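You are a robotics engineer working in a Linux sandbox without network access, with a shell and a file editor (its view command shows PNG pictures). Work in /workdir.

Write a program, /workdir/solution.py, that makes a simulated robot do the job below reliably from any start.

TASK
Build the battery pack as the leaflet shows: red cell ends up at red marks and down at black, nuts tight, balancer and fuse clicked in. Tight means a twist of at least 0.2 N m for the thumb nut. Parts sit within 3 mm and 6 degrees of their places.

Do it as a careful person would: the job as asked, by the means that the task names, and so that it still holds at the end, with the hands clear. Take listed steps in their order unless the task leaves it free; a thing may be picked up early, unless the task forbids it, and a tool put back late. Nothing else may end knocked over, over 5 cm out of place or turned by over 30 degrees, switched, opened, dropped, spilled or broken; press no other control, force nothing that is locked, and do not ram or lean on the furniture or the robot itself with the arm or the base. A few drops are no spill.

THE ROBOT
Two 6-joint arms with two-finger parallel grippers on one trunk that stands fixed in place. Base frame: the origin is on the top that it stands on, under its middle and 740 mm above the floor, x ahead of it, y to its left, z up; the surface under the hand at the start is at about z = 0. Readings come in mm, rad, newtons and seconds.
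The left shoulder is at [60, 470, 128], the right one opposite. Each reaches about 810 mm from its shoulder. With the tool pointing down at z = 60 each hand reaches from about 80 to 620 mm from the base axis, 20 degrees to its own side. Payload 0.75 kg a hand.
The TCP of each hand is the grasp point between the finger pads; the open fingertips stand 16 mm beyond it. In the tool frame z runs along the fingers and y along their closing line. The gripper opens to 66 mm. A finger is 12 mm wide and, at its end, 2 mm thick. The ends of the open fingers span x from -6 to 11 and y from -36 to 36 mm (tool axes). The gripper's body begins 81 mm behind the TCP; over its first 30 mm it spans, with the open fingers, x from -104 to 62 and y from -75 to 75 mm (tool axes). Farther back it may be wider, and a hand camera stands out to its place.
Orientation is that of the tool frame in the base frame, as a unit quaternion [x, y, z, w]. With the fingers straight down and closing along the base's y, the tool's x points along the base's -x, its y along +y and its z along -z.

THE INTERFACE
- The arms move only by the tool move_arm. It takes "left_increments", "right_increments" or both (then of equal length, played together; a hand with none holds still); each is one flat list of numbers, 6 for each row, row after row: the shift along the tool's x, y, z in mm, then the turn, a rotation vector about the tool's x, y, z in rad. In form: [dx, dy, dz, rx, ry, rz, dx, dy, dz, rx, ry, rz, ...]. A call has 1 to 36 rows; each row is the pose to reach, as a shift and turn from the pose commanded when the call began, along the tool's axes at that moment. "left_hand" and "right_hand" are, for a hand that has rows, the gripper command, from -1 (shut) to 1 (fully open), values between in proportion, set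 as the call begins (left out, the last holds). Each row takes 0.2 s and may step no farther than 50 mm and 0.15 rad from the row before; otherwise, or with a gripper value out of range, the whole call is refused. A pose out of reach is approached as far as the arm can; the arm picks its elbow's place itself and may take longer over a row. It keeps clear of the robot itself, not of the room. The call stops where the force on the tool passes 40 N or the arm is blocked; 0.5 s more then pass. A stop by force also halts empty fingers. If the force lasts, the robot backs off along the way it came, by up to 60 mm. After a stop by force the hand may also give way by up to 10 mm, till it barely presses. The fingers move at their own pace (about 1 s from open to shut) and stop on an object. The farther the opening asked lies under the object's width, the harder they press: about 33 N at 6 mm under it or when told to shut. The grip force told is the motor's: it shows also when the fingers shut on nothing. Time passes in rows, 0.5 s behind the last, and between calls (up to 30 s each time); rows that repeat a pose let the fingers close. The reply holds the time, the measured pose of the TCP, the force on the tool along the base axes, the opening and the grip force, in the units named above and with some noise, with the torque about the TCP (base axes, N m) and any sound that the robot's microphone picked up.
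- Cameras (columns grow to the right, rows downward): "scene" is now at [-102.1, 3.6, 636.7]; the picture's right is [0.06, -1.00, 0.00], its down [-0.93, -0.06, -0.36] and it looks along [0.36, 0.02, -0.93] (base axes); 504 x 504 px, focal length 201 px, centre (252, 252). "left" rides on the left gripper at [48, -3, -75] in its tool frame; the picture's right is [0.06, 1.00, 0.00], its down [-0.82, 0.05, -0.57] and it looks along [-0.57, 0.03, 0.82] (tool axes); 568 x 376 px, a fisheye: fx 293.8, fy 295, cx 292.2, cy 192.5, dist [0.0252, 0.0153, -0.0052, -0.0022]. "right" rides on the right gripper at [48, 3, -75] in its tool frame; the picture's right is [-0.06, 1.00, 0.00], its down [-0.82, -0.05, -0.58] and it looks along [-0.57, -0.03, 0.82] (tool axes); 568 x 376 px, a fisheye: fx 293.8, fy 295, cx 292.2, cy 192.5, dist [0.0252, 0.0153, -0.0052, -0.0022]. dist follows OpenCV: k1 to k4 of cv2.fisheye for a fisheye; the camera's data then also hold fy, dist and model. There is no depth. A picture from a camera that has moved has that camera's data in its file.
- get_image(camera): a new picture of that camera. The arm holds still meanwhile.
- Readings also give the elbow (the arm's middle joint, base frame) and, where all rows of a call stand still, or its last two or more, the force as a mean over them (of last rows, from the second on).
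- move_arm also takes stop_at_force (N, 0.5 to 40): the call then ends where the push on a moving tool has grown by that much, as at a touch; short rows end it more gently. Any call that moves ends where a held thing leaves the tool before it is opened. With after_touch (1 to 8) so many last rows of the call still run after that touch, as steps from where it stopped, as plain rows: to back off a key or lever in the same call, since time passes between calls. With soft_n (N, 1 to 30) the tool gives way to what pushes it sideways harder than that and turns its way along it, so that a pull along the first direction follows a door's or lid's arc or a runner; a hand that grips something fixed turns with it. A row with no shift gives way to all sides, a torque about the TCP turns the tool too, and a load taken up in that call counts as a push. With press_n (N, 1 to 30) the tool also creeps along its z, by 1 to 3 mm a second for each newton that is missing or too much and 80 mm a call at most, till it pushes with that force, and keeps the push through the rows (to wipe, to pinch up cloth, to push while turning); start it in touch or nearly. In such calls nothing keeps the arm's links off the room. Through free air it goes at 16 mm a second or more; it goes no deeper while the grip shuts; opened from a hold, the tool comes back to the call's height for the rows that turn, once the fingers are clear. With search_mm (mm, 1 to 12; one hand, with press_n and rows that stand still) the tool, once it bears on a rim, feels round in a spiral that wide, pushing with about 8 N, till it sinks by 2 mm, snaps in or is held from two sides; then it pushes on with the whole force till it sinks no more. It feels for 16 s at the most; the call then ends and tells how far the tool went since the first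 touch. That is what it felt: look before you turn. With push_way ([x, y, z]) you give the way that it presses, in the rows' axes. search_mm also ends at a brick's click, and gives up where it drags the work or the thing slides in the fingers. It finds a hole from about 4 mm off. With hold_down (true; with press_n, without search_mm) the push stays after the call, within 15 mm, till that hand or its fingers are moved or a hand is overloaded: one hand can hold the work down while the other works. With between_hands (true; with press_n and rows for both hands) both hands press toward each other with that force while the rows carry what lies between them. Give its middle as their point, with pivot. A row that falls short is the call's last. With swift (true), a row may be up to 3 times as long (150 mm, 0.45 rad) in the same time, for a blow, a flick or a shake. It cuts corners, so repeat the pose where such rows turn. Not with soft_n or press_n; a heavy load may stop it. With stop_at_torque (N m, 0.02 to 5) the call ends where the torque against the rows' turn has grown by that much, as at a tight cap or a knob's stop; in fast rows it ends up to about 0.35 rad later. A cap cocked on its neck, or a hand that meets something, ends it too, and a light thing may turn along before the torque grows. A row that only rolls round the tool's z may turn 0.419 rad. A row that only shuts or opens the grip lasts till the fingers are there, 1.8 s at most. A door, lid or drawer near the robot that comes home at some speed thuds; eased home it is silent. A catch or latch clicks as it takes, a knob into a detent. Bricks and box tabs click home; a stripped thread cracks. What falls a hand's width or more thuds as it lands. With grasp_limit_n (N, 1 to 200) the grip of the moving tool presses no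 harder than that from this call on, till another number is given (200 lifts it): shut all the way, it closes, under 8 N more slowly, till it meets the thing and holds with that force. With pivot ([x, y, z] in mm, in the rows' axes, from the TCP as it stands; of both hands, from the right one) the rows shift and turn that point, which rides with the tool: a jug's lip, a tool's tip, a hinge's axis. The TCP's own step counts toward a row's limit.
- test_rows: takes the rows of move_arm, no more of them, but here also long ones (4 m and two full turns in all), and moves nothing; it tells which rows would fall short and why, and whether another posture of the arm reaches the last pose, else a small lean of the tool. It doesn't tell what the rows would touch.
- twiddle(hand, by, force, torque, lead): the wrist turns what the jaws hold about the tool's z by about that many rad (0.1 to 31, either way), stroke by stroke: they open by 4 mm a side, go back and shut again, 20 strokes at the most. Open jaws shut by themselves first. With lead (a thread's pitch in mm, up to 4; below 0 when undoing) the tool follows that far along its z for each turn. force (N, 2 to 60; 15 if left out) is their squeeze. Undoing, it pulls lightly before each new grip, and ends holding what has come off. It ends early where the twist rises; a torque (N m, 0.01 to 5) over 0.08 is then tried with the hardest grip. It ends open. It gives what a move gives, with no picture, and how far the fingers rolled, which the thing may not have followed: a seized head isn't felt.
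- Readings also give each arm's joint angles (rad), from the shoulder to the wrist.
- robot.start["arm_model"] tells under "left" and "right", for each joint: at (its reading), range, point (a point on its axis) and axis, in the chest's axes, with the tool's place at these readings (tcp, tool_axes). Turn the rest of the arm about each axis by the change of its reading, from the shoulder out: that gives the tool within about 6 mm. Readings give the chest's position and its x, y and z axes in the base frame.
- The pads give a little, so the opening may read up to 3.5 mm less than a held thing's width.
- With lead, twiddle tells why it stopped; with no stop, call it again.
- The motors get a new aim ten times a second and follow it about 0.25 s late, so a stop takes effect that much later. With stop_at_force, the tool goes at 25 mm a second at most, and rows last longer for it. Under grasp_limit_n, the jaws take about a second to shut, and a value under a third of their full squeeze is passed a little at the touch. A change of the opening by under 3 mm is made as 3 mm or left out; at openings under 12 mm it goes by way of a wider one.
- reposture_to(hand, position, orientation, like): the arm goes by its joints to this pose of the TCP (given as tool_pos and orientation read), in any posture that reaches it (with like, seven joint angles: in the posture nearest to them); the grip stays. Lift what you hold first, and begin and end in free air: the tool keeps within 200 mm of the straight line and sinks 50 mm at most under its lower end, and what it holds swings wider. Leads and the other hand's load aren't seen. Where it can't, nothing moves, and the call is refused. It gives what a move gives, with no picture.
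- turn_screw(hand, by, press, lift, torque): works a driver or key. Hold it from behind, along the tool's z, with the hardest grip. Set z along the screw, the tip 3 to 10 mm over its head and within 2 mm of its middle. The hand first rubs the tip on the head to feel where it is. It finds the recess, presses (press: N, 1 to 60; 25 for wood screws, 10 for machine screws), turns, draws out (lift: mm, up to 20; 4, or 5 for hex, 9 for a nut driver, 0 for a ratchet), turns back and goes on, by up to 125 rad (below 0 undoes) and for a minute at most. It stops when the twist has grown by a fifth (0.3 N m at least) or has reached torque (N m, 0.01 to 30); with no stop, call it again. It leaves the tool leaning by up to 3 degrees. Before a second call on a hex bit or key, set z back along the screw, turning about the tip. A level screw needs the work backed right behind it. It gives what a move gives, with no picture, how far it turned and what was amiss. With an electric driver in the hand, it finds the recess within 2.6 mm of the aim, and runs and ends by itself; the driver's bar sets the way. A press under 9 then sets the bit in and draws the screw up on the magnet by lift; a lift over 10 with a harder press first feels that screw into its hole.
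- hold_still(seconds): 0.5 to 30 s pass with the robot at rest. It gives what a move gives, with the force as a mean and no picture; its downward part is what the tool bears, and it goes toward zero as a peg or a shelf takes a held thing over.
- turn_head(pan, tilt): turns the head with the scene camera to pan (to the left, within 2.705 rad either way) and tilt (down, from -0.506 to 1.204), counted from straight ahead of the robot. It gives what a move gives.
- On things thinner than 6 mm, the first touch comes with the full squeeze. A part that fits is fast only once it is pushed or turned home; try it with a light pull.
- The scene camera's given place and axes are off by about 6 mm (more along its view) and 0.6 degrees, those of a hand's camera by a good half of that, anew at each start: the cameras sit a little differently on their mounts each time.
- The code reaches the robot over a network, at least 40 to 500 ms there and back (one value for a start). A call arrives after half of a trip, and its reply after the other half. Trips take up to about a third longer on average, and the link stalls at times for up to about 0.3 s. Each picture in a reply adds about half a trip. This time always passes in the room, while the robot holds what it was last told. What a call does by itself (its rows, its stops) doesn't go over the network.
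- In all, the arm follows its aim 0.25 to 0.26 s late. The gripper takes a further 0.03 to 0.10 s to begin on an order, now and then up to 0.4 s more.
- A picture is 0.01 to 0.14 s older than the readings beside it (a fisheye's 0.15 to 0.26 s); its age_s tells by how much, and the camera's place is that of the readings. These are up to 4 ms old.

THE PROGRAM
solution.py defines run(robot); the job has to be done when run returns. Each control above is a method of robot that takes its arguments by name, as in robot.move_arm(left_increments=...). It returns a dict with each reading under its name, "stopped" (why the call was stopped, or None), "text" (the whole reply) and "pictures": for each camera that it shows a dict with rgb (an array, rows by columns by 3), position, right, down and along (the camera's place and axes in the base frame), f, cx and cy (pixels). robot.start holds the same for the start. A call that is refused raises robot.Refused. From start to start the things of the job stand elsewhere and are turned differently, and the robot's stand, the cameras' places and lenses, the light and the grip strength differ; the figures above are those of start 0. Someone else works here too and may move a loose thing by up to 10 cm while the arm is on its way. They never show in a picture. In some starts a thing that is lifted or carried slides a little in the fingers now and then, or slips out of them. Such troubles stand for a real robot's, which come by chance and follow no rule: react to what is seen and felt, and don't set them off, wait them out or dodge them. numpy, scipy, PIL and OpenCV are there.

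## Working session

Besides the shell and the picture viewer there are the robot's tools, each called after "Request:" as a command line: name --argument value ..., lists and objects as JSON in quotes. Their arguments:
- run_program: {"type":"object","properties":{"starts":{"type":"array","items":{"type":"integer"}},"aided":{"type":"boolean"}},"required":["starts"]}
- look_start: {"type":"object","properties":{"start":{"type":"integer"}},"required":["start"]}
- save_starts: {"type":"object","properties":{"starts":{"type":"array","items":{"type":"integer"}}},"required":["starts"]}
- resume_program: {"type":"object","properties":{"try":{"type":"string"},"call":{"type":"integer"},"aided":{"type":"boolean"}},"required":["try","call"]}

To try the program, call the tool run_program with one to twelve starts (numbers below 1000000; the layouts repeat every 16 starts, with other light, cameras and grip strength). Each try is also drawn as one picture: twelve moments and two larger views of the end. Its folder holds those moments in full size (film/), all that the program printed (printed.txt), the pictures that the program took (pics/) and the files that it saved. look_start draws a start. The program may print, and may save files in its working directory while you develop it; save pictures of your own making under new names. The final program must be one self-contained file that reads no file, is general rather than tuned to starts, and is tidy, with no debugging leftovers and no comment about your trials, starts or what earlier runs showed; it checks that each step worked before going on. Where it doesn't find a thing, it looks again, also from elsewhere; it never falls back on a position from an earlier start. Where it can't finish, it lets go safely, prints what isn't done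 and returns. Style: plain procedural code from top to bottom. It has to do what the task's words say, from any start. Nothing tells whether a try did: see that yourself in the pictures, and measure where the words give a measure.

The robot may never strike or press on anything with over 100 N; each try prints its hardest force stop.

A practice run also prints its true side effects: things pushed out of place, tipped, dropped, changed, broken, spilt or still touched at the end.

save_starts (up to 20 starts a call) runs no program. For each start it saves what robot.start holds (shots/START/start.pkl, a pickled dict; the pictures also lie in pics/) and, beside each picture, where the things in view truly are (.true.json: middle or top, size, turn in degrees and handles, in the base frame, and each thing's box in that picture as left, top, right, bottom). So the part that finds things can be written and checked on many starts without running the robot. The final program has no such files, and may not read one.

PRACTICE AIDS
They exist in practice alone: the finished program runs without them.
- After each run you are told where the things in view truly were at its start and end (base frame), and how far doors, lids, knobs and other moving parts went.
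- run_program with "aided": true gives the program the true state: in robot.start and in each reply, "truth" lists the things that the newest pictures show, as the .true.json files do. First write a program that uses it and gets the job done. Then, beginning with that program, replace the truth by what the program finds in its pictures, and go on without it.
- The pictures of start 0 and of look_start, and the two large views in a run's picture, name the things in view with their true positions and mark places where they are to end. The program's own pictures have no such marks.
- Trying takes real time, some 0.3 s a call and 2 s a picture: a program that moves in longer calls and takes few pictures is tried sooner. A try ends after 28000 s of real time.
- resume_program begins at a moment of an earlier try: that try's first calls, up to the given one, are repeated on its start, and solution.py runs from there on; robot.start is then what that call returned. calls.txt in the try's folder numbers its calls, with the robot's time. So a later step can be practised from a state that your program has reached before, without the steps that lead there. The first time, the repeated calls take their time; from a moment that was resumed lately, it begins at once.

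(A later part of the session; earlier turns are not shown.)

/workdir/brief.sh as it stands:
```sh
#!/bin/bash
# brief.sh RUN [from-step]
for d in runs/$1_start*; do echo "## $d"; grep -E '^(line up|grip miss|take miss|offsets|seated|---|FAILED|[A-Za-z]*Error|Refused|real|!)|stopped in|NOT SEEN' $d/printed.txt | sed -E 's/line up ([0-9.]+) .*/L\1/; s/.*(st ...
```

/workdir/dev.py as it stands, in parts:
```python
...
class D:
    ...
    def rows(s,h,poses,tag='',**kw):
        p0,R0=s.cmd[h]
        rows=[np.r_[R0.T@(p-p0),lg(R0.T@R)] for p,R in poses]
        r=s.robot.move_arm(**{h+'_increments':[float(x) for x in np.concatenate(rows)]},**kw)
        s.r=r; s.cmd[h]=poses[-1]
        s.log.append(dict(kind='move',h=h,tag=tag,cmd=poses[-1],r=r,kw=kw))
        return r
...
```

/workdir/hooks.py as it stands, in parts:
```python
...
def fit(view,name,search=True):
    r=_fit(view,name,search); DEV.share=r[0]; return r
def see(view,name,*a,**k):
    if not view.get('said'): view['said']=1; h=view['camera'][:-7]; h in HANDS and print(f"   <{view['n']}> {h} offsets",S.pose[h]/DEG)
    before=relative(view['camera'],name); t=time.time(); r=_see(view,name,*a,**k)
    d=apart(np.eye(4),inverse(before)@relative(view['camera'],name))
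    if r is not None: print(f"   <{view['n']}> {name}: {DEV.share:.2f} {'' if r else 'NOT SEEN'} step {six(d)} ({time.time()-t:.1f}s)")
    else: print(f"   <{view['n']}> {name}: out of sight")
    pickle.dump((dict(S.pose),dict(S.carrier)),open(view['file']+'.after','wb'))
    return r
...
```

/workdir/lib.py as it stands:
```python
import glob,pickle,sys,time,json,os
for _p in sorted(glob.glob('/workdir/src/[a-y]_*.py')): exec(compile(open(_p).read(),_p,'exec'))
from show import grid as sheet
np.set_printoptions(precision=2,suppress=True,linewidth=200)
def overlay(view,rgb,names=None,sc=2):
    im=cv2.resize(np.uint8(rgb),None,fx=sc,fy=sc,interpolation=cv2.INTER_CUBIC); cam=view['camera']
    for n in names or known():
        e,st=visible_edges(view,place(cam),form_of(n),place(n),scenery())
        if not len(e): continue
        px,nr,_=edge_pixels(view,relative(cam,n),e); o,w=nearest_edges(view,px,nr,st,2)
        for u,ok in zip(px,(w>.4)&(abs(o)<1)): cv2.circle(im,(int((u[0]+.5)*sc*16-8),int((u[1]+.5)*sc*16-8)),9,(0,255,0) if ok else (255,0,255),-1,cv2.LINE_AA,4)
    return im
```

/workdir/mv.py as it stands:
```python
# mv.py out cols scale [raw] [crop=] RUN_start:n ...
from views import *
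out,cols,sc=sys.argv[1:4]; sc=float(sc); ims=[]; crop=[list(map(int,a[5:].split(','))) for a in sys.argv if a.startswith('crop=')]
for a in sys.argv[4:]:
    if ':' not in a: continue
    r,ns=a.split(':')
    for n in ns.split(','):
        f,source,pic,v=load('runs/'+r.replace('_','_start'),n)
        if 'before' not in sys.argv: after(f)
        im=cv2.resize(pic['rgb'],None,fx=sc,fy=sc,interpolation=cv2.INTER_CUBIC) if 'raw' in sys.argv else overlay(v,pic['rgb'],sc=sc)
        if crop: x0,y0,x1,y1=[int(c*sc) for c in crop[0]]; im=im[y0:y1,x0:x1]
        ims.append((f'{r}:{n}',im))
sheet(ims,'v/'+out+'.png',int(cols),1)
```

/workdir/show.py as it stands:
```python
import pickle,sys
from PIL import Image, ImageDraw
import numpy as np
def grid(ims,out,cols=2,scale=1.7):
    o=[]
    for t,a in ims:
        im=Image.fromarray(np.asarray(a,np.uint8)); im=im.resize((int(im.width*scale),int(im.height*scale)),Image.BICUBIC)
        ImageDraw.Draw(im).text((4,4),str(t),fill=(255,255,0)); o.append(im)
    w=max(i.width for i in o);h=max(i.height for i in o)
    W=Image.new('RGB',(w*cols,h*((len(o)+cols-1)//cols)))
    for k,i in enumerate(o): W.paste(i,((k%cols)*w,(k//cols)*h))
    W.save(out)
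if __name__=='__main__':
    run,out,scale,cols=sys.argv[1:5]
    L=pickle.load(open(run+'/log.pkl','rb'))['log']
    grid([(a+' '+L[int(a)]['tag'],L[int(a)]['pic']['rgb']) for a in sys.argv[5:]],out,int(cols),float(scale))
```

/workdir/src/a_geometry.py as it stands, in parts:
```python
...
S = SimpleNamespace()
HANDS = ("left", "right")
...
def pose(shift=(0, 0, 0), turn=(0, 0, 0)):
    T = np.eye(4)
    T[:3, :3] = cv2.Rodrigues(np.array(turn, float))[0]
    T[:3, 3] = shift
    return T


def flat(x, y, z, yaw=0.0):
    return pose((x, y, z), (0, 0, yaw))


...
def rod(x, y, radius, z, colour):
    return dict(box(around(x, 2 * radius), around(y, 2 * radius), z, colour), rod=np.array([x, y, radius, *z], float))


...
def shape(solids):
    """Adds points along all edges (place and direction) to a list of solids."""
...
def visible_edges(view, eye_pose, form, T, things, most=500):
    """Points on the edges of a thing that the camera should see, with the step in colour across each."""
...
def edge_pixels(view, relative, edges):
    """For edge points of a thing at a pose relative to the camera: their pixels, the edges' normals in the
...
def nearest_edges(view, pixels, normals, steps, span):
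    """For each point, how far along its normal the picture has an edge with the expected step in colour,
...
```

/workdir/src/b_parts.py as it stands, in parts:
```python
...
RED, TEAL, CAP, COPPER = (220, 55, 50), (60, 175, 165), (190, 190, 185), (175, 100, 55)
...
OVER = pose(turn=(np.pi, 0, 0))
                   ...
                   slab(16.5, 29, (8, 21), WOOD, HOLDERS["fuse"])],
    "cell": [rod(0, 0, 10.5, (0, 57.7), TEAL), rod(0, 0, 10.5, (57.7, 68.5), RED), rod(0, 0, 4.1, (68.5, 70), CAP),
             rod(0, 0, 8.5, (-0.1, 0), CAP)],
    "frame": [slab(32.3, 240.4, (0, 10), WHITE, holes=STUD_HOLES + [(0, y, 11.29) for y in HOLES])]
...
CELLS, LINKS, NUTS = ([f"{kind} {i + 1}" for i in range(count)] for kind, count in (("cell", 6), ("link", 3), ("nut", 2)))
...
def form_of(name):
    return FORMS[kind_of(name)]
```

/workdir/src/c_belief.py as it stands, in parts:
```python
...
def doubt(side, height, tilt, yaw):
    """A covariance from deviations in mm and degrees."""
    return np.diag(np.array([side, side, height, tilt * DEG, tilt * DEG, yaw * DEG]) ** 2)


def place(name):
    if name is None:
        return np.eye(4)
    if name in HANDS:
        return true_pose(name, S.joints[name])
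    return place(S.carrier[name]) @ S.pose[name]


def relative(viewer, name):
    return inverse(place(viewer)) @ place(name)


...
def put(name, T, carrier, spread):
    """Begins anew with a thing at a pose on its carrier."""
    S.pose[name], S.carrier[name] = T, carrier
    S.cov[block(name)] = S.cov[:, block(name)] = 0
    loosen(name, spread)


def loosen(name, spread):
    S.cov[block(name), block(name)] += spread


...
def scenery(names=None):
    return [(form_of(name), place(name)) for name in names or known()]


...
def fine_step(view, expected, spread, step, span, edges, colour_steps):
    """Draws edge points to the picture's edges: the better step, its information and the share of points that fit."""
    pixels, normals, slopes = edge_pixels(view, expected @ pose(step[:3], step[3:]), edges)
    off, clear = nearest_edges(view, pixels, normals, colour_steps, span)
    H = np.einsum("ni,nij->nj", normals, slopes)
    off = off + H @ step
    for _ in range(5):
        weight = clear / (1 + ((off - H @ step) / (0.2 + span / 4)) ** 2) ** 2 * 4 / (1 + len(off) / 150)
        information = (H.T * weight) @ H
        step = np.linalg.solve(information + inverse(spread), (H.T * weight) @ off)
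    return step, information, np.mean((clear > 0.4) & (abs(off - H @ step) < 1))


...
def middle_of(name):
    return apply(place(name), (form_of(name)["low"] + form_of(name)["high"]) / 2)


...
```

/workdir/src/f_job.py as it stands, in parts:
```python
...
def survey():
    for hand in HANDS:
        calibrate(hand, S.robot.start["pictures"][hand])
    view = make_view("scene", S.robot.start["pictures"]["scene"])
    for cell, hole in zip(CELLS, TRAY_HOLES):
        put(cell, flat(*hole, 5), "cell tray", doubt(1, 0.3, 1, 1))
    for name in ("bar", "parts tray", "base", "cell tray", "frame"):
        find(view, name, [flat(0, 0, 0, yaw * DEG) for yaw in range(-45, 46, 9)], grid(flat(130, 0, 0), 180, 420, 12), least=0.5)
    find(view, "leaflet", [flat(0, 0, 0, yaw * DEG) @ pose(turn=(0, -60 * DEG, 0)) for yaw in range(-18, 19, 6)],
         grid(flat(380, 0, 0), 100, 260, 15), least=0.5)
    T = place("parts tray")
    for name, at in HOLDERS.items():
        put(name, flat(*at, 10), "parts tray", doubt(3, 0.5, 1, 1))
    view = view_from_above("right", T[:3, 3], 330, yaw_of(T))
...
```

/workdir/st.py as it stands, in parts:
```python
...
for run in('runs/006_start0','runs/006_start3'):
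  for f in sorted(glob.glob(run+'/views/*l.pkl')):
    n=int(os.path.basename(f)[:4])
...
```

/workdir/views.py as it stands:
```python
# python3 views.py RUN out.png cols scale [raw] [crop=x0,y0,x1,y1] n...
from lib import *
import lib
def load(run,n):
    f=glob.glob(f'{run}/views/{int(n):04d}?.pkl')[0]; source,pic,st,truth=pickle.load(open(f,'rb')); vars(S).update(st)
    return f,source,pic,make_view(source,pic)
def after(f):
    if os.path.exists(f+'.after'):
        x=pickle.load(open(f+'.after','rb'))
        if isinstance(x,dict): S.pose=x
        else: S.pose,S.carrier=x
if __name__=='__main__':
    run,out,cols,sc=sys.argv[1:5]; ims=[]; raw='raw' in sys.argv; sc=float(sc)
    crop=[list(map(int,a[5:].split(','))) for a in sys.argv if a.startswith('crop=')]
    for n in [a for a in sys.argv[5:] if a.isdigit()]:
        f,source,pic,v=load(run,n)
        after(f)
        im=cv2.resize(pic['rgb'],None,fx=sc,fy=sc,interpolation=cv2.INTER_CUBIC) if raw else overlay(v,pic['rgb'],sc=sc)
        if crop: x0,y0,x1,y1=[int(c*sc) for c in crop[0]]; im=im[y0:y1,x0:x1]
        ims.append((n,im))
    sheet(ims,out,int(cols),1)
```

Request:
run_program --starts '[0,1,4,8]'

```text
start 0: the program ran to its end; ended at 241 s after 126 calls; force stops 0; side effects: bp cell5 is still touched; picture: runs/011_start0/film.png
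truly, at the start (base frame, mm): pack base middle [205.0, 45.0, 58.0], turned -88.0 degrees; round cell middle [270.0, 328.0, 40.0], turned -113.0 degrees; round cell middle [238.0, 397.0, 40.0], turned -63.0 degrees; round cell middle [198.0, 301.0, 40.0], turned -13.0 degrees; round cell middle [250.0, 280.0, 40.0], turned 37.0 degrees; round cell middle [218.0, 349.0, 40.0], turned 87.0 degrees; round cell middle [290.0, 376.0, 40.0], turned 137.0 degrees; cell frame middle [45.0, 190.0, 12.0], turned -73.0 degrees; clamp bar middle [41.0, -235.0, 5.0], turned -83.0 degrees; cell link middle [148.0, -177.0, 15.0], turned -93.0 degrees; cell link middle [149.0, -249.0, 15.0], turned -89.0 degrees; cell link middle [149.0, -321.0, 15.0], turned -85.0 degrees; thumb nut middle [239.0, -293.0, 15.0], turned -90.0 degrees; thumb nut middle [204.0, -338.0, 15.0], turned -90.0 degrees; balancer module middle [228.0, -173.0, 30.0], turned -90.0 degrees; fuse middle [229.0, -236.0, 26.0], turned -90.0 degrees
truly, at the end (base frame, mm): pack base middle [205.0, 45.0, 58.0], turned -88.0 degrees; round cell middle [227.0, 61.0, 50.0], turned -162.0 degrees; round cell middle [228.0, 31.0, 50.0], turned -110.0 degrees; round cell middle [224.0, 121.0, 50.0], turned -33.0 degrees; round cell middle [225.0, 91.0, 50.0], turned 3.0 degrees; round cell middle [229.0, 1.0, 50.0], turned 37.0 degrees; round cell middle [203.0, -1.0, 241.0], turned 179.0 degrees; cell frame middle [45.0, 190.0, 12.0], turned -73.0 degrees; clamp bar middle [41.0, -235.0, 5.0], turned -83.0 degrees; cell link middle [148.0, -177.0, 15.0], turned -93.0 degrees; cell link middle [149.0, -249.0, 15.0], turned -89.0 degrees; cell link middle [149.0, -321.0, 15.0], turned -85.0 degrees; thumb nut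 middle [239.0, -293.0, 15.0], turned -90.0 degrees; thumb nut middle [204.0, -338.0, 15.0], turned -90.0 degrees; balancer module middle [228.0, -173.0, 30.0], turned -90.0 degrees; fuse middle [229.0, -236.0, 26.0], turned -90.0 degrees
31.9] F=[1.7, 0.1, 5.5] gap=59.9  
   <124> right offsets [ 1.2 -0.1  0.2 -1.9 -1.4  2.2]
   <124> cell 6: 0.66  step [-4.7  2.5  5.2 -0.4 -1.6 -0.6] (0.4s)
   [125] move r r6  t=240.3 p=[215.5, -62.5, 241.8] F=[-2.7, -7.1, 1.1] gap=59.9  
   <126> right offsets [ 0.9 -0.2  0.9 -1.4 -2.   2.2]
   <126> cell 6: 0.47 NOT SEEN step [ 0.  0.  0.  0.  0. -0.] (0.4s)
FAILED handover
                                                                                                                                                                                                                                                                                                                                                                                                                                                                                                                                                                                                                                                                                                                                                                                                                                                                                                                                                                                                                                                                                                                                                                                                                                                                                                                                                                                                                                                                                                                                                                                                                                                                                                                                                                                                                                                     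                                                                                                                                                                                                                                                                                                                               
real 519 calls 126

start 1: the program ran to its end; ended at 280 s after 126 calls; force stops 0; side effects: bp cell5 is still touched; picture: runs/011_start1/film.png
truly, at the start (base frame, mm): pack base middle [225.0, 102.0, 58.0], turned -113.0 degrees; round cell middle [292.0, 347.0, 40.0], turned -103.0 degrees; round cell middle [250.0, 411.0, 40.0], turned -53.0 degrees; round cell middle [226.0, 309.0, 40.0], turned -3.0 degrees; round cell middle [281.0, 297.0, 40.0], turned 47.0 degrees; round cell middle [238.0, 360.0, 40.0], turned 97.0 degrees; round cell middle [304.0, 398.0, 40.0], turned 147.0 degrees; cell frame middle [89.0, 233.0, 12.0], turned -91.0 degrees; clamp bar middle [0.0, -180.0, 5.0], turned -72.0 degrees; cell link middle [148.0, -163.0, 15.0], turned -75.0 degrees; cell link middle [170.0, -231.0, 15.0], turned -71.0 degrees; cell link middle [193.0, -299.0, 15.0], turned -67.0 degrees; thumb nut middle [270.0, -246.0, 15.0], turned -72.0 degrees; thumb nut middle [251.0, -299.0, 15.0], turned -72.0 degrees; balancer module middle [223.0, -135.0, 30.0], turned -72.0 degrees; fuse middle [243.0, -195.0, 26.0], turned -72.0 degrees
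truly, at the end (base frame, mm): pack base middle [225.0, 102.0, 58.0], turned -113.0 degrees; round cell middle [250.0, 107.0, 50.0], turned -158.0 degrees; round cell middle [239.0, 80.0, 50.0], turned -136.0 degrees; round cell middle [274.0, 162.0, 50.0], turned -60.0 degrees; round cell middle [263.0, 135.0, 50.0], turned -8.0 degrees; round cell middle [227.0, 52.0, 50.0], turned 41.0 degrees; round cell middle [204.0, -1.0, 243.0], turned 179.0 degrees; cell frame middle [89.0, 233.0, 12.0], turned -91.0 degrees; clamp bar middle [0.0, -180.0, 5.0], turned -72.0 degrees; cell link middle [148.0, -163.0, 15.0], turned -75.0 degrees; cell link middle [170.0, -231.0, 15.0], turned -71.0 degrees; cell link middle [193.0, -299.0, 15.0], turned -67.0 degrees; thumb nut middle [270.0, -246.0, 15.0], turned -72.0 degrees; thumb nut middle [251.0, -299.0, 15.0], turned -72.0 degrees; balancer module middle [223.0, -135.0, 30.0], turned -72.0 degrees; fuse middle [243.0, -195.0, 26.0], turned -72.0 degrees
5.0] F=[0.6, -0.8, 4.0] gap=59.9  
   <124> right offsets [ 0.1  0.2 -0.3 -1.5  1.4  1.7]
   <124> cell 6: 0.57  step [-4.4  2.7  0.7  0.2  0.7 -0.3] (0.4s)
   [125] move r r6  t=279.6 p=[212.1, -65.8, 236.2] F=[-1.6, -6.3, 0.5] gap=59.9  
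   <126> right offsets [-0.   0.2 -0.2 -1.4  1.4  1.7]
   <126> cell 6: 0.53 NOT SEEN step [ 0.  0.  0.  0. -0.  0.] (0.5s)
FAILED handover
                                                                                                                                                                                                                                                                                                                                                                                                                                                                                                                                                                                                                                                                                                                                                                                                                                                                                                                                                                                                                                                                                                                                                                                                                                                                                                                                                                                                                                                                                                                                                                                                                                                                                                                                                                                                                                                                                                                                                                                                                                                                                                                                                                                    
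real 559 calls 126

start 4: the program ran to its end; ended at 215 s after 111 calls; force stops 0; side effects: bp cell5 is still touched; picture: runs/011_start4/film.png
truly, at the start (base frame, mm): pack base middle [174.0, 16.0, 58.0], turned -98.0 degrees; round cell middle [210.0, 306.0, 40.0], turned -83.0 degrees; round cell middle [148.0, 351.0, 40.0], turned -33.0 degrees; round cell middle [160.0, 248.0, 40.0], turned 17.0 degrees; round cell middle [216.0, 254.0, 40.0], turned 67.0 degrees; round cell middle [154.0, 300.0, 40.0], turned 117.0 degrees; round cell middle [204.0, 358.0, 40.0], turned 167.0 degrees; cell frame middle [51.0, 210.0, 12.0], turned -98.0 degrees; clamp bar middle [-4.0, -233.0, 5.0], turned -101.0 degrees; cell link middle [123.0, -214.0, 15.0], turned -72.0 degrees; cell link middle [149.0, -282.0, 15.0], turned -68.0 degrees; cell link middle [174.0, -349.0, 15.0], turned -64.0 degrees; thumb nut middle [249.0, -292.0, 15.0], turned -69.0 degrees; thumb nut middle [232.0, -346.0, 15.0], turned -69.0 degrees; balancer module middle [197.0, -183.0, 30.0], turned -69.0 degrees; fuse middle [219.0, -242.0, 26.0], turned -69.0 degrees
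truly, at the end (base frame, mm): pack base middle [174.0, 16.0, 58.0], turned -98.0 degrees; round cell middle [189.0, -32.0, 50.0], turned -99.0 degrees; round cell middle [193.0, -2.0, 50.0], turned -79.0 degrees; round cell middle [206.0, 86.0, 50.0], turned 1.0 degrees; round cell middle [202.0, 57.0, 50.0], turned 22.0 degrees; round cell middle [197.0, 28.0, 50.0], turned 102.0 degrees; round cell middle [204.0, -2.0, 239.0], turned 180.0 degrees; cell frame middle [51.0, 210.0, 12.0], turned -98.0 degrees; clamp bar middle [-4.0, -233.0, 5.0], turned -101.0 degrees; cell link middle [123.0, -214.0, 15.0], turned -72.0 degrees; cell link middle [149.0, -282.0, 15.0], turned -68.0 degrees; cell link middle [174.0, -349.0, 15.0], turned -64.0 degrees; thumb nut middle [249.0, -292.0, 15.0], turned -69.0 degrees; thumb nut middle [232.0, -346.0, 15.0], turned -69.0 degrees; balancer module middle [197.0, -183.0, 30.0], turned -69.0 degrees; fuse middle [219.0, -242.0, 26.0], turned -69.0 degrees
 
   <109> left offsets [-0.8  0.7 -0.1 -0.1  0.3  2.2]
   <109> cell 6: 0.80  step [-0.6  0.1 -0.4 -0.1  0.3 -0. ] (0.4s)
   [110] move r r31 {'right_hand': 0.8181818181818181} t=214.9 p=[226.3, -109.4, 235.8] F=[1.3, 0.3, 4.7] gap=60.0  
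   <111> right offsets [ 1.9  0.5 -0.3 -2.7 -2.1  4.6]
   <111> cell 6: 0.50 NOT SEEN step [-0. -0. -0. -0.  0.  0.] (0.4s)
FAILED handover
                                                                                                                                                                                                                                                                                                                                                                                                                                                                                                                                                                                                                                                                                                                                                                                                                                                                                                                                                                                                                                                                                                                                                                                                                                                                                                                                                                                                                                                                                                                                                                                                                                                                                                                                                                                                                                                                                                                                                                                                                                                                                                                                                                                    
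real 463 calls 111

start 8: the program ran to its end; ended at 257 s after 125 calls; force stops 0; side effects: bp cell1 is still touched; picture: runs/011_start8/film.png
truly, at the start (base frame, mm): pack base middle [222.0, -15.0, 58.0], turned -87.0 degrees; round cell middle [198.0, 251.0, 40.0], turned -105.0 degrees; round cell middle [157.0, 315.0, 40.0], turned -55.0 degrees; round cell middle [130.0, 215.0, 40.0], turned -5.0 degrees; round cell middle [184.0, 201.0, 40.0], turned 45.0 degrees; round cell middle [143.0, 265.0, 40.0], turned 95.0 degrees; round cell middle [211.0, 301.0, 40.0], turned 145.0 degrees; cell frame middle [9.0, 228.0, 12.0], turned -69.0 degrees; clamp bar middle [-15.0, -217.0, 5.0], turned -101.0 degrees; cell link middle [199.0, -237.0, 15.0], turned -89.0 degrees; cell link middle [204.0, -308.0, 15.0], turned -85.0 degrees; cell link middle [208.0, -380.0, 15.0], turned -81.0 degrees; thumb nut middle [296.0, -348.0, 15.0], turned -86.0 degrees; thumb nut middle [264.0, -395.0, 15.0], turned -86.0 degrees; balancer module middle [279.0, -228.0, 30.0], turned -86.0 degrees; fuse middle [283.0, -291.0, 26.0], turned -86.0 degrees
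truly, at the end (base frame, mm): pack base middle [222.0, -15.0, 58.0], turned -87.0 degrees; round cell middle [243.0, 2.0, 50.0], turned -116.0 degrees; round cell middle [246.0, -30.0, 81.0], turned 90.0 degrees; round cell middle [239.0, 61.0, 50.0], turned -2.0 degrees; round cell middle [241.0, 32.0, 50.0], turned 18.0 degrees; round cell middle [246.0, -59.0, 50.0], turned 98.0 degrees; round cell middle [211.0, 302.0, 40.0], turned 145.0 degrees; cell frame middle [9.0, 228.0, 12.0], turned -69.0 degrees; clamp bar middle [-15.0, -217.0, 5.0], turned -101.0 degrees; cell link middle [199.0, -237.0, 15.0], turned -89.0 degrees; cell link middle [204.0, -308.0, 15.0], turned -85.0 degrees; cell link middle [208.0, -380.0, 15.0], turned -81.0 degrees; thumb nut middle [296.0, -348.0, 15.0], turned -86.0 degrees; thumb nut middle [264.0, -395.0, 15.0], turned -86.0 degrees; balancer module middle [279.0, -228.0, 30.0], turned -86.0 degrees; fuse middle [283.0, -291.0, 26.0], turned -86.0 degrees
1  0.1  0.   0.  -0. ] (0.2s)
   <123> cell 3: 0.63  step [ 0.   0.   0.1  0.  -0.  -0. ] (0.5s)
   [124] move l r2  t=256.5 p=[244.9, -29.9, 111.6] F=[4.9, -14.7, 0.5] gap=19.8  
   <125> left offsets [-0.2  0.7 -1.1  0.5  1.1  0.3]
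   <125> base: 0.87  step [-0.2 -0.1 -0.  -0.   0.   0. ] (0.2s)
   <125> cell 3: 0.59  step [-0.  -0.  -0.1  0.  -0.   0. ] (0.2s)
FAILED insert
                                                                                                                                                                                                                                                                                                                                                                                                                                                                                                                                                                                                                                                                                                                                                                                                                                                                                                                                                                                                                                                                                                                                                                                                                                                                                                                                                                                                                                                                                                                                                                                                                                                                                                                                                                                                                                                                                                                                                                                                                                                                                                                                                                                    
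real 538 calls 125
```

```bash
cd /workdir && export OMP_NUM_THREADS=1 && ./brief.sh 011 0 420; python3 mv.py a 2 2 crop=170,60,400,330 011_0:124,126 011_4:111 011_8:123
```

```text
## runs/011_start0
NS<2 fuse: 0.49> | 
--- 0 cell 1 left 21 0.0 left 0.0 | grip miss [0.5 -1.2 0. -0.1 -0. 0.1] | L1.6 | L0.73 | offsets [0.3 -0.2 -1.7 0.3 -0.1 -1.6 0.3 -0.1 -1.9 0.3 -0.1 -1.8] | seated [0.1 -0. -2.8 -0.4 -0.2 0. ] | 
--- 1 cell 5 left 21 0.0 left 0.0 | grip miss [0.5 -0.1 0.3 -0.1 0.1 -0.1] | L1.69 | L2.01 | L1.01 | offsets [0.2 -0.5 -0.6 0.2 -0.5 -0.5 0.2 -0.5 -0.2 0.2 -0.4 -0.2] | seated [-0. 0.1 -2.8 -0.2 0.4 -0. ] | 
--- 2 cell 2 left 21 0.0 left 0.0 | grip miss [-0.5 0.3 0.1 -0. 0. -0.2] | L1.27 | L0.34 | offsets [0.7 -0.4 4.2 0.7 -0.3 4.1 0.8 -0.4 3.8 0.7 -0.3 3.8] | L2.31 | L3.88 | L2.51 | L2.37 | L1.81 | L0.69 | offsets [-0.1 0.1 -1.1 -0.1 -0. -1.2 -0.2 0. -1.1 -0.2 -0.1 -1.1] | seated [0.1 0.1 -2.6 -0.2 -0.2 0. ] | 
--- 3 cell 4 left 21 0.0 left 0.0 | grip miss [0.7 -0.9 1.1 0.5 0.1 -0.2] | L0.98 | NS<90 cell 4: 0.36> | offsets [-0.4 0.3 -1.3 -0.4 0.3 -1.3 -0.3 0.3 -1.3 -0.3 0.3 -1.3] | seated [-0.3 0.4 -2.3 0. 0.1 0. ] | 
--- 4 cell 3 left 21 0.0 left 0.0 | grip miss [0.9 0.3 0.3 -0.1 -0. 0.1] | NS<105 cell 3: 0.55> | L1.08 | NS<108 cell 3: 0.40> | offsets [0.1 0.4 -0.2 0.1 0.4 -0.2 0.1 0.4 -0.3 0.1 0.4 -0.2] | seated [0.2 0.3 -2.6 -1.6 0. -0. ] | 
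--- 5 cell 6 left 21 0.0 right 0.0 | grip miss [1.3 1.5 -0.3 0.1 0.1 0.2] | NS<126 cell 6: 0.47> | FAILED handover | real 519 calls 126 | 

## runs/011_start1
--- 0 cell 1 left 21 0.0 left 0.0 | grip miss [-1.2 0.5 0.2 -0.1 -0.1 -0.3] | L1.55 | L1.62 | L1.86 | L1.12 | STOP(the force on the tool changed by as much) | offsets [-2.9 4.4 15.8 -2.8 4.3 15.3 -3. 4.2 17.3 -2.9 4.1 16.8] | L1.36 | L1.18 | offsets [-0.4 -0.3 -0.9 -0.4 -0.3 -1. -0.5 -0.3 -1.1 -0.4 -0.4 -1.1] | seated [-0.5 -0.2 -2.9 -0.3 0.2 -0. ] | 
--- 1 cell 5 left 21 0.0 left 0.0 | grip miss [0.2 1.5 -0.7 -0.1 -0.1 0. ] | L1.32 | L2.91 | L2.04 | L1.09 | offsets [-0.1 -0.4 -1.9 -0.1 -0.4 -1.7 -0.1 -0.4 -2.1 -0.1 -0.4 -1.9] | seated [0. -0.3 -2.6 -0.5 -0.3 0. ] | 
--- 2 cell 2 left 21 0.0 left 0.0 | grip miss [-0.5 0.3 -0.2 -0. -0.1 0.1] | L1.09 | offsets [0.6 -0.3 -0.7 0.6 -0.3 -0.7 0.6 -0.3 -0.9 0.6 -0.3 -0.9] | seated [0.4 0.2 -2.6 -0.3 -0.4 0. ] | 
--- 3 cell 4 left 21 0.0 left 0.0 | grip miss [1. -0.6 -0.5 -0.1 -0. -0.2] | L1.79 | L0.53 | NS<89 cell 4: 0.50> | offsets [0.3 1. -1.5 0.3 1. -1.5 0.3 1. -1.5 0.3 1. -1.6] | seated [-0.1 0.9 -2.3 0.3 0. 0. ] | 
--- 4 cell 3 left 21 0.0 left 0.0 | NS<96 cell 3: 0.53> | grip miss [-1.1 -0.2 -0.7 -0.1 -0. 0.2] | L1.26 | L0.4 | NS<108 cell 3: 0.46> | offsets [0. 0.6 0.8 -0. 0.7 0.9 -0.1 0.5 0.6 -0.1 0.6 0.8] | seated [0. 0.6 -2.4 0.1 0.2 -0. ] | 
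--- 5 cell 6 left 21 0.0 right 0.0 | grip miss [1.3 1.2 -0.3 0.1 0.1 -0.2] | NS<126 cell 6: 0.53> | FAILED handover | real 559 calls 126 | 

## runs/011_start4
--- 0 cell 1 left 21 0.0 left 0.0 | grip miss [0.5 0.4 0.6 0.2 -0.2 0. ] | L1.7 | L0.75 | offsets [0. -0.8 -1.1 -0.1 -0.8 -1.1 0. -0.7 -1.1 -0.1 -0.7 -1.1] | seated [-0.1 -0.3 -2.5 -0.3 -0. 0. ] | 
--- 1 cell 2 left 21 0.0 left 0.0 | grip miss [-0.9 2. -1. -0. -0.3 -0. ] | L0.99 | offsets [0.1 -0.4 -2. 0.1 -0.4 -2. 0.1 -0.3 -2.1 0.1 -0.3 -2.1] | seated [0.3 -0. -2.7 -0.5 -0.3 0. ] | 
--- 2 cell 5 left 21 0.0 left 0.0 | grip miss [-2.2 1.2 -0.2 -0.1 -0.2 0.3] | L0.77 | offsets [-0.2 -1.1 1.6 -0.1 -1.1 1.6 -0.2 -1.2 1.5 -0.1 -1.2 1.5] | seated [0.7 0. -2.5 -0.3 -0.3 0. ] | 
--- 3 cell 4 left 21 0.0 left 0.0 | NS<64 cell 4: 0.55> | grip miss [-1.5 0. 0.1 -0.1 -0.1 -0.1] | L1.11 | NS<75 cell 4: 0.49> | offsets [-0.1 -0.5 -1.8 -0.1 -0.5 -1.8 -0.1 -0.4 -1.8 -0.1 -0.5 -1.8] | seated [0.2 0.3 -1.5 -0.4 0.2 0. ] | 
--- 4 cell 3 left 21 0.0 left 0.0 | grip miss [0.8 1.7 0.7 -0.2 -0.1 0.5] | L1.67 | L1.75 | L1.35 | offsets [-0.5 -1.8 -0.9 -0.5 -1.8 -1.3 -0.5 -1.9 -0.7 -0.6 -1.8 -1.1] | seated [0.1 0.8 -1.9 -1.1 1.3 -0.1] | 
--- 5 cell 6 left 21 0.0 right 0.0 | grip miss [1.2 -1.7 2.1 0.1 -0.3 0.1] | NS<111 cell 6: 0.50> | FAILED handover | real 463 calls 111 | 

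## runs/011_start8
NS<2 fuse: 0.48> | 
--- 0 cell 1 left 21 0.0 left 0.0 | grip miss [-1.9 -0.4 -0.4 0. 0.2 -0.5] | L0.98 | offsets [-0.8 0.7 -0.6 -0.9 0.7 -0.8 -0.8 0.8 -0.4 -0.9 0.8 -0.6] | seated [-0.1 0. -2.8 0.1 -0. 0. ] | 
--- 1 cell 5 left 21 0.0 left 0.0 | grip miss [-1. -0.4 -1. -0. -0.2 0.4] | L0.53 | offsets [-0.3 0.6 1.9 -0.3 0.5 1.5 -0.3 0.5 2. -0.3 0.5 1.6] | seated [0.5 -0. -2.4 -0.5 -0.2 0. ] | 
--- 2 cell 2 left 21 1.0 left 1.0 | grip miss [-0.1 0.6 -0.9 -0.1 0. 0.5] | L0.78 | offsets [-0.1 0.5 3.5 -0.2 0.6 3.5 -0.1 0.6 3.5 -0.1 0.6 3.5] | NS<57 cell 2: 0.51> | L0.39 | offsets [-0.4 0.2 0. -0.4 0.2 -0.2 -0.4 0.2 0.2 -0.4 0.2 0. ] | seated [-0.1 -0.4 -2.5 -0.4 -0.2 0. ] | 
--- 3 cell 4 left 21 0.0 left 0.0 | NS<69 cell 4: 0.38> | grip miss [-0.5 1.3 -1.6 -0. -0. -0.1] | L0.41 | NS<80 cell 4: 0.54> | offsets [-0.6 0.4 -1. -0.5 0.3 -1.1 -0.5 0.5 -1. -0.4 0.4 -1.1] | seated [0. 1. -1.6 -0.8 -0.1 0. ] | 
--- 4 cell 3 left 21 0.0 left 0.0 | NS<87 cell 3: 0.51> | grip miss [-0.6 -0.3 1.3 0.1 0.2 0.4] | STOP(the held thing left the tool) | FAILED take | 
--- 4 cell 3 left 21 0.0 left 0.0 | grip miss [-1.1 0.7 -1.5 -0.3 -0. 0.3] | L0.26 | STOP(the force on the tool changed by as much) | NS<107 cell 3: 0.54> | offsets [-0.2 1.9 15.7 -0.1 1.8 15.7 -0.1 1.9 15.6 -0.1 1.8 15.6] | L0.83 | STOP(the force on the tool changed by as much) | offsets [0.1 0.6 17.2 0.1 0.6 17.3 0.1 0.6 17.2 0.1 0.6 17.2] | L0.66 | STOP(the force on the tool changed by as much) | offsets [0.3 1.2 
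```

View /workdir/v/a.png

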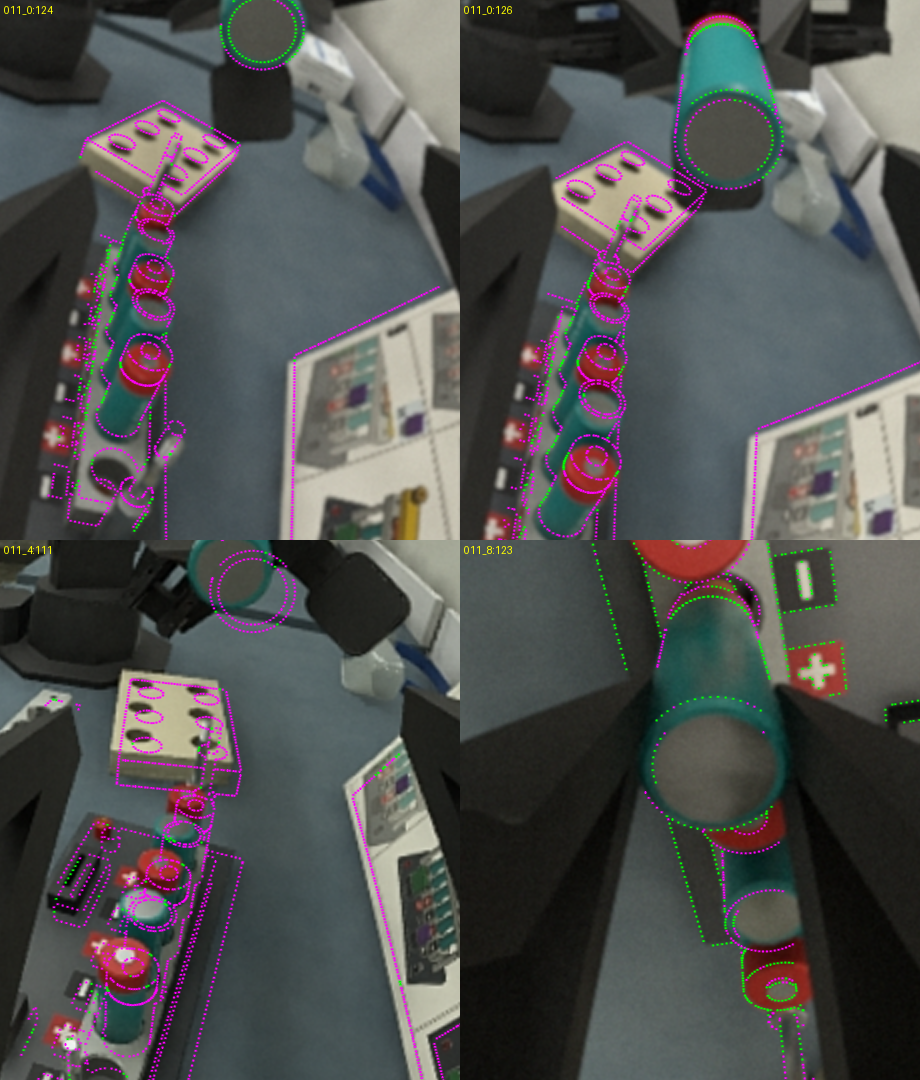

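```bash
cd /workdir && export OMP_NUM_THREADS=1 && ls runs/011_start0/views | grep -v after | tr '\n' ' '; python3 mv.py a 3 3 raw crop=225,20,375,200 011_0:126,122,7,9,17,90; python3 - <<'E'
import json
t=json.load(open('/workdir/shots/0/pics/000_scene.true.json')) if __import__('os').path.exists('/workdir/shots/0/pics/000_scene.true.json') else None
print([x for x in t['things'] if 'round' in x['name']][:1])
E
```

```text
0000l.pkl 0000r.pkl 0000s.pkl 0002r.pkl 0004l.pkl 0007l.pkl 0009l.pkl 0015l.pkl 0017l.pkl 0021l.pkl 0024l.pkl 0026l.pkl 0028l.pkl 0034l.pkl 0036l.pkl 0041l.pkl 0044l.pkl 0046l.pkl 0048l.pkl 0054l.pkl 0056l.pkl 0060l.pkl 0062l.pkl 0064l.pkl 0072l.pkl 0075l.pkl 0077l.pkl 0079l.pkl 0085l.pkl 0087l.pkl 0090l.pkl 0093l.pkl 0095l.pkl 0097l.pkl 0103l.pkl 0105l.pkl 0108l.pkl 0111l.pkl 0113l.pkl 0115l.pkl 0122l.pkl 0124r.pkl 0126r.pkl [{'name': 'round cell', 'centre': [270.0, 328.0, 40.0], 'size': [21.0, 21.0, 70.0], 'yaw': -113.0, 'tilt': 0, 'foot_top_z': [5.0, 75.0], 'box': [158, 196, 171, 210]}]
```

View /workdir/v/a.png

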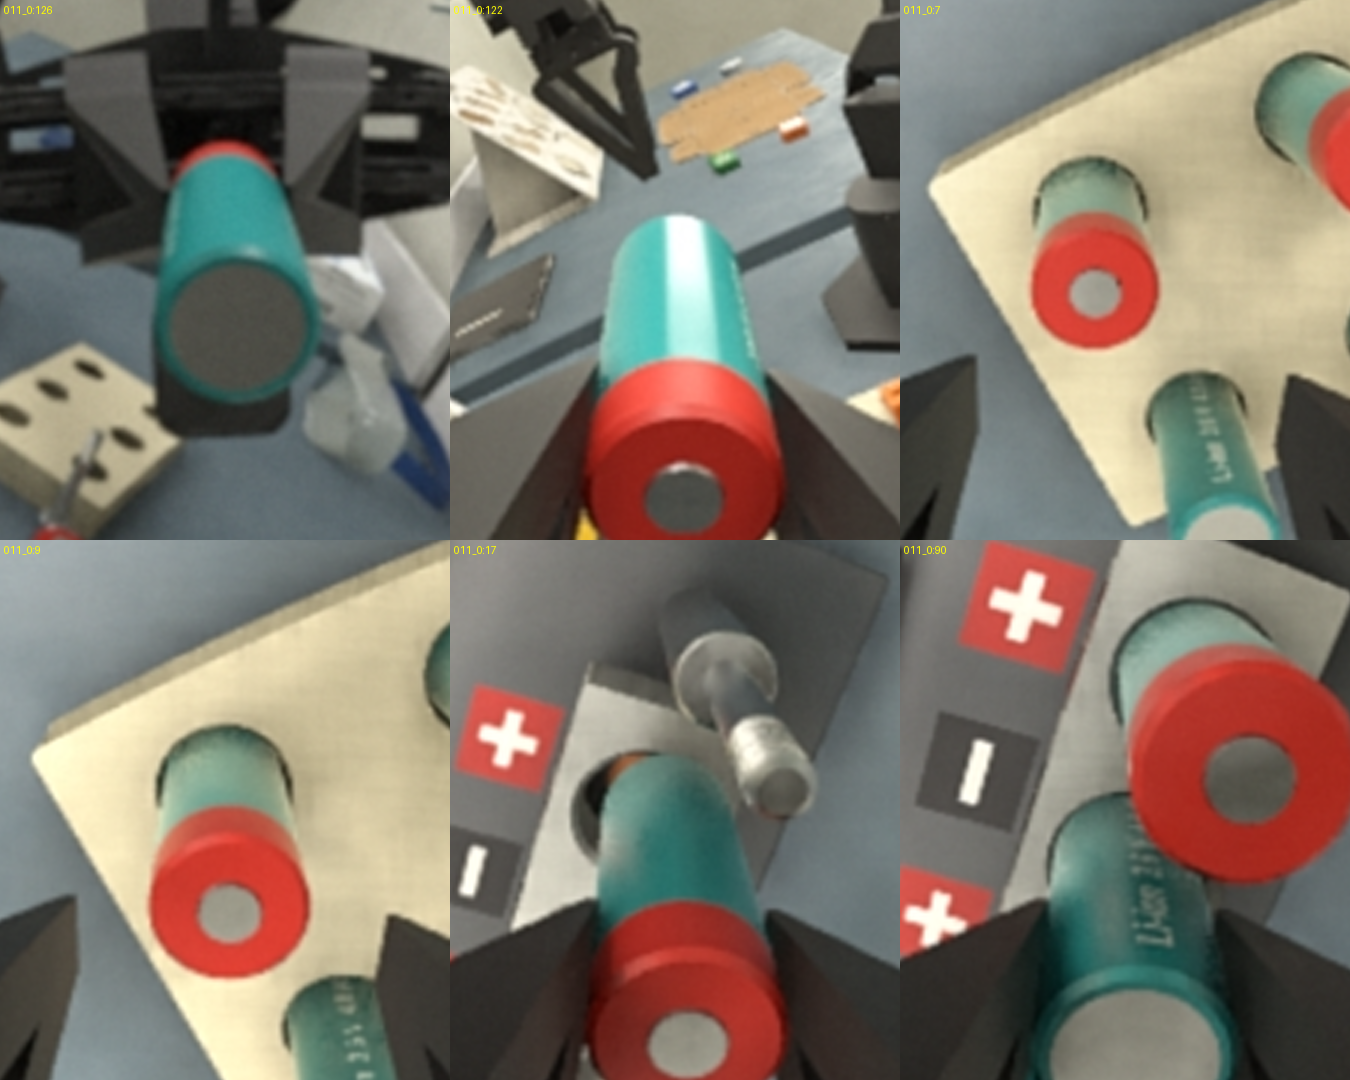

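```bash
cd /workdir && export OMP_NUM_THREADS=1 && cat > cal3.py <<'E'
from views import *
# per-circle radius/height residuals of cells standing at known heights
import collections
data=[]
for k in (0,1,4,8):
    run=f'runs/011_start{k}'
    for f in sorted(glob.glob(run+'/views/*l.pkl')):
        n=int(os.path.basename(f)[:4])
        if n<5: continue
        f,source,pic,v=load(run,n); after(f); cam=v['camera']
        if any(S.carrier[c] in HANDS for c in CELLS): continue
        for c in CELLS:
            car=S.carrier[c]
            d=np.linalg.norm(middle_of(c)-place(cam)[:3,3])
            if d>210: continue
            T=S.pose[c]; up=T[2,2]>0; z={'base':15,'cell tray':5}[car]
            put(c,flat(T[0,3],T[1,3],z+(0 if up else 70))@(np.eye(4) if up else OVER),car,doubt(1,.01,.5,.5))
            loosen('left',np.eye(6)*1e-6)
            if not see(v,car,search=False,least=.6): continue
            sh,u=fit(v,c,search=False)
            if not sh: continue
            e,st=visible_edges(v,place(cam),form_of(c),place(c),scenery())
            px,nr,sl=edge_pixels(v,relative(cam,c),e); o,w=nearest_edges(v,px,nr,st,3)
            H=np.einsum('ni,nij->nj',nr,sl); data.append((e,o,w,H,up,sh))
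pickle.dump(data,open('cal3.pkl','wb'))
E
cat > cal3b.py <<'E'
from lib import *
data=pickle.load(open('cal3.pkl','rb'))
for UPW in (True,False):
    D=[d for d in data if d[4]==UPW]; keys={}; rows=[]
    for i,(e,o,w,H,up,sh) in enumerate(D):
        r=np.hypot(e[:,0],e[:,1]); dr=(H[:,:2]*e[:,:2]).sum(1)/r
        for j in range(len(e)):
            key=('side',round(r[j],1),int(e[j,2]//29)) if abs(e[j,5])>.5 else ('circ',round(r[j],1),round(e[j,2],1))
            rows.append((i,keys.setdefault(key,len(keys)),o[j],w[j],dr[j],H[j]))
    nk=len(keys); A=np.zeros((len(rows),2*nk+4*len(D))); b=np.array([r[2] for r in rows]); w0=np.array([r[3] for r in rows])
    for j,(i,k,o,w,dr,H) in enumerate(rows): A[j,2*k]=dr; A[j,2*k+1]=H[2]; A[j,2*nk+4*i:2*nk+4*i+4]=H[[0,1,3,4]]
    P=np.r_[np.tile([.1,.1],nk),np.tile([1,1,1e4,1e4],len(D))]; x=np.zeros(A.shape[1])
    for _ in range(8):
        w=w0/(1+((b-A@x)/.7)**2)**2; x=np.linalg.solve((A.T*w)@A+np.diag(P),(A.T*w)@b)
    print('up',UPW,len(D),np.mean([d[5] for d in D]))
    kk=np.array([r[1] for r in rows])
    for key,k in sorted(keys.items()): m=kk==k; print(key,m.sum(),'clear %.2f'%w0[m].mean(),'inl %.2f'%np.mean((abs(b-A@x)<1)[m]&(w0[m]>.4)),x[2*k:2*k+2])
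E
python3 cal3.py; python3 cal3b.py
```

```text
up True 118 0.7593139091956979
('circ', np.float64(4.1), np.float64(68.5)) 1341 clear 0.91 inl 0.93 [-0.22  0.92]
('circ', np.float64(4.1), np.float64(70.0)) 1816 clear 0.99 inl 0.99 [-0.1   0.18]
('circ', np.float64(10.5), np.float64(0.0)) 76 clear 0.91 inl 0.89 [ 1.1  -1.19]
('circ', np.float64(10.5), np.float64(57.7)) 5199 clear 0.94 inl 0.96 [-0.21 -0.03]
('circ', np.float64(10.5), np.float64(68.5)) 6138 clear 0.83 inl 0.76 [-0.09 -0.05]
('side', np.float64(10.5), 0) 820 clear 0.37 inl 0.24 [-1.21  0.  ]
('side', np.float64(10.5), 1) 1948 clear 0.75 inl 0.73 [-0.3  0. ]
('side', np.float64(10.5), 2) 973 clear 0.98 inl 0.95 [-0.18 -0.  ]
up False 62 0.658719191227925
('circ', np.float64(8.5), np.float64(0.0)) 2120 clear 1.00 inl 0.99 [-0.04 -0.37]
('circ', np.float64(10.5), np.float64(0.0)) 3186 clear 0.68 inl 0.67 [-0.05  0.39]
('circ', np.float64(10.5), np.float64(57.7)) 334 clear 0.30 inl 0.01 [-0.62 -0.14]
('circ', np.float64(10.5), np.float64(68.5)) 51 clear 0.99 inl 0.88 [ 0.4  -1.34]
('side', np.float64(10.5), 0) 1397 clear 0.86 inl 0.78 [-0.24  0.  ]
('side', np.float64(10.5), 1) 801 clear 0.49 inl 0.38 [-0.5  0. ]
('side', np.float64(10.5), 2) 32 clear 0.66 inl 0.50 [ 1.01 -0.  ]
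```

```bash
cd /workdir && python3 - <<'E'
def sub(path,a,b,n=1):
    s=open(path).read(); assert s.count(a)>=1,(path,a); open(path,'w').write(s.replace(a,b) if n==0 else s.replace(a,b,n))
sub('src/b_parts.py','''[rod(0, 0, 10.5, (0, 57.7), TEAL), rod(0, 0, 10.5, (57.7, 68.5), RED), rod(0, 0, 4.1, (68.5, 70), CAP),
             rod(0, 0, 8.5, (-0.1, 0), CAP)]''','''[rod(0, 0, 10.33, (0.2, 57.7), TEAL), rod(0, 0, 10.37, (57.7, 68.5), RED),
             rod(0, 0, 4, (68.5, 70.1), CAP), rod(0, 0, 8.5, (-0.4, -0.3), CAP)]''')
E
sed -n '/--- 4 cell 3/,$p' runs/011_start8/printed.txt | cut -c1-200 | sed -n '18,62p'; export OMP_NUM_THREADS=1; python3 mv.py a 3 3 raw crop=225,20,375,200 011_8:102,104,107,110,112,115
```

```text
   [93] move l r7 {'left_hand': 0.1212121212121211} t=205.1 p=[155.3, 312.6, 131.7] F=[0.4, -0.2, 3.4] gap=37.2  
   <94> left offsets [-0.4  0.7 -0.4  0.8  0.3  0. ]
   <94> cell tray: 0.71  step [ 0.  -0.   0.5  0.   0.  -0.1] (0.1s)
   <94> cell 3: 0.76  step [ 0.1 -1.1  1.  -0.  -0.8 -0.1] (0.3s)
   [95] move l r4  t=207.8 p=[158.6, 313.2, 97.4] F=[-0.8, -2.3, 3.2] gap=37.2  
   <96> left offsets [-0.5  0.7 -0.3  0.8  0.2  0.1]
   <96> cell tray: 0.70  step [-0.   0.3 -0.1  0.   0.1  0. ] (0.1s)
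   <96> cell 3: 0.60  step [ 0.   0.2  0.7  0.8 -0.4 -0. ] (0.1s)
   [97] move l r2  t=210.0 p=[159.4, 313.5, 95.8] F=[-2.0, 6.0, -2.1] gap=37.2  
   [98] move l r6 {'stop_at_force': 15} t=212.3 p=[159.7, 311.9, 71.6] F=[2.3, 1.3, 3.7] gap=37.2  
grip miss [-1.1  0.7 -1.5 -0.3 -0.   0.3]
   [99] move l r2 {'left_hand': -1.0} t=213.9 p=[158.9, 312.0, 70.6] F=[1.4, -2.0, 2.9] gap=19.8  
   [100] move l r5  t=215.9 p=[158.0, 312.5, 97.1] F=[-0.1, -0.5, -5.7] gap=19.8  
   [101] move l r35  t=224.1 p=[245.0, -29.3, 122.9] F=[7.7, -17.4, 1.7] gap=19.8  
   <102> left offsets [-0.4  0.7 -0.3  0.8  0.2  0.1]
   <102> base: 0.86  step [-0.1 -0.4 -3.1 -0.1  0.2  0. ] (0.6s)
   <102> cell 3: 0.64  step [ 0.2  0.1 -0.3 -1.5  1.3  0. ] (0.3s)
   [103] move l r3  t=227.2 p=[244.1, -27.9, 106.3] F=[6.2, -15.5, 0.0] gap=19.8  
   <104> left offsets [-0.3  0.5 -0.7  0.6  0.8  0.2]
   <104> base: 0.86  step [ 0.2 -0.1 -0.2 -0.1 -0.   0. ] (0.5s)
   <104> cell 3: 0.58  step [ 0.1  0.1  0.3  0.1 -0.   0. ] (0.2s)
   [105] move l r2  t=229.6 p=[244.7, -28.7, 106.1] F=[6.1, -16.5, -0.1] gap=19.8  
line up 0.26 [ 0.8  0.  -0.  -1.9 -0.6  4.9]
   [106] move l r8 {'stop_at_force': 12} t=231.8 p=[243.6, -26.6, 99.2] F=[-2.1, 5.1, -2.2] gap=19.8 stopped in row 5 (left hand): the force on the tool changed by as much as was asked; the commanded 
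   <107> left offsets [-0.2  0.6 -0.9  0.6  1.   0.3]
   <107> base: 0.86  step [-0.1  0.1 -0.1 -0.   0.   0. ] (0.2s)
   <107> cell 3: 0.54 NOT SEEN step [-0. -0.  0. -0. -0.  0.] (0.5s)
offsets [-0.2  1.9 15.7 -0.1  1.8 15.7 -0.1  1.9 15.6 -0.1  1.8 15.6]
   [108] move l r2  t=234.6 p=[244.1, -27.5, 113.2] F=[-1.1, -2.6, -5.3] gap=19.8  
   <109> left offsets [-0.2  0.7 -1.   0.5  1.1  0.3]
   <109> base: 0.85  step [ 0.1 -0.   0.1 -0.  -0.  -0. ] (0.2s)
   <109> cell 3: 0.71  step [0.1 0.2 0.3 0.2 0.1 0. ] (0.4s)
   [110] move l r2  t=237.2 p=[246.8, -29.0, 111.9] F=[6.4, -15.0, 1.5] gap=19.8  
   <111> left offsets [-0.2  0.7 -1.   0.6  1.1  0.3]
   <111> base: 0.86  step [ 0.2 -0.   0.1 -0.  -0.  -0. ] (0.2s)
   <111> cell 3: 0.61  step [-0. -0.  0.  0.  0.  0.] (0.2s)
   [112] move l r2  t=239.5 p=[244.9, -29.1, 107.9] F=[6.8, -15.2, 0.0] gap=19.8  
line up 0.83 [-1.   0.  -4.1  2.7  1.7 -0.2]
   [113] move l r8 {'stop_at_force': 12} t=241.7 p=[244.1, -27.6, 101.3] F=[-0.7, 3.4, -0.7] gap=19.8 stopped in row 5 (left hand): the force on the tool changed by as much as was asked; the commanded
   <114> left offsets [-0.2  0.7 -1.1  0.6  1.1  0.3]
   <114> base: 0.86  step [-0.1 -0.1 -0.1 -0.   0.   0. ] (0.2s)
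   <114> cell 3: 0.59  step [-0.   0.  -0.1  0.  -0.   0. ] (0.5s)
offsets [ 0.1  0.6 17.2  0.1  0.6 17.3  0.1  0.6 17.2  0.1  0.6 17.2]
   [115] move l r2  t=244.2 p=[244.2, -28.2, 111.6] F=[0.6, 0.0, -6.0] gap=19.8  
   <116> left offsets [-0.2  0.7 -1.1  0.5  1.1  0.3]Traceback (most recent call last):
  File "/workdir/mv.py", line 8, in <module>
    f,source,pic,v=load('runs/'+r.replace('_','_start'),n)
                   ~~~~^^^^^^^^^^^^^^^^^^^^^^^^^^^^^^^^^^^
  File "/workdir/views.py", line 5, in load
    f=glob.glob(f'{run}/views/{int(n):04d}?.pkl')[0]; source,pic,st,truth=pickle.load(open(f,'rb')); vars(S).update(st)
      ~~~~~~~~~~~~~~~~~~~~~~~~~~~~~~~~~~~~~~~~~~~^^^
IndexError: list index out of range
```

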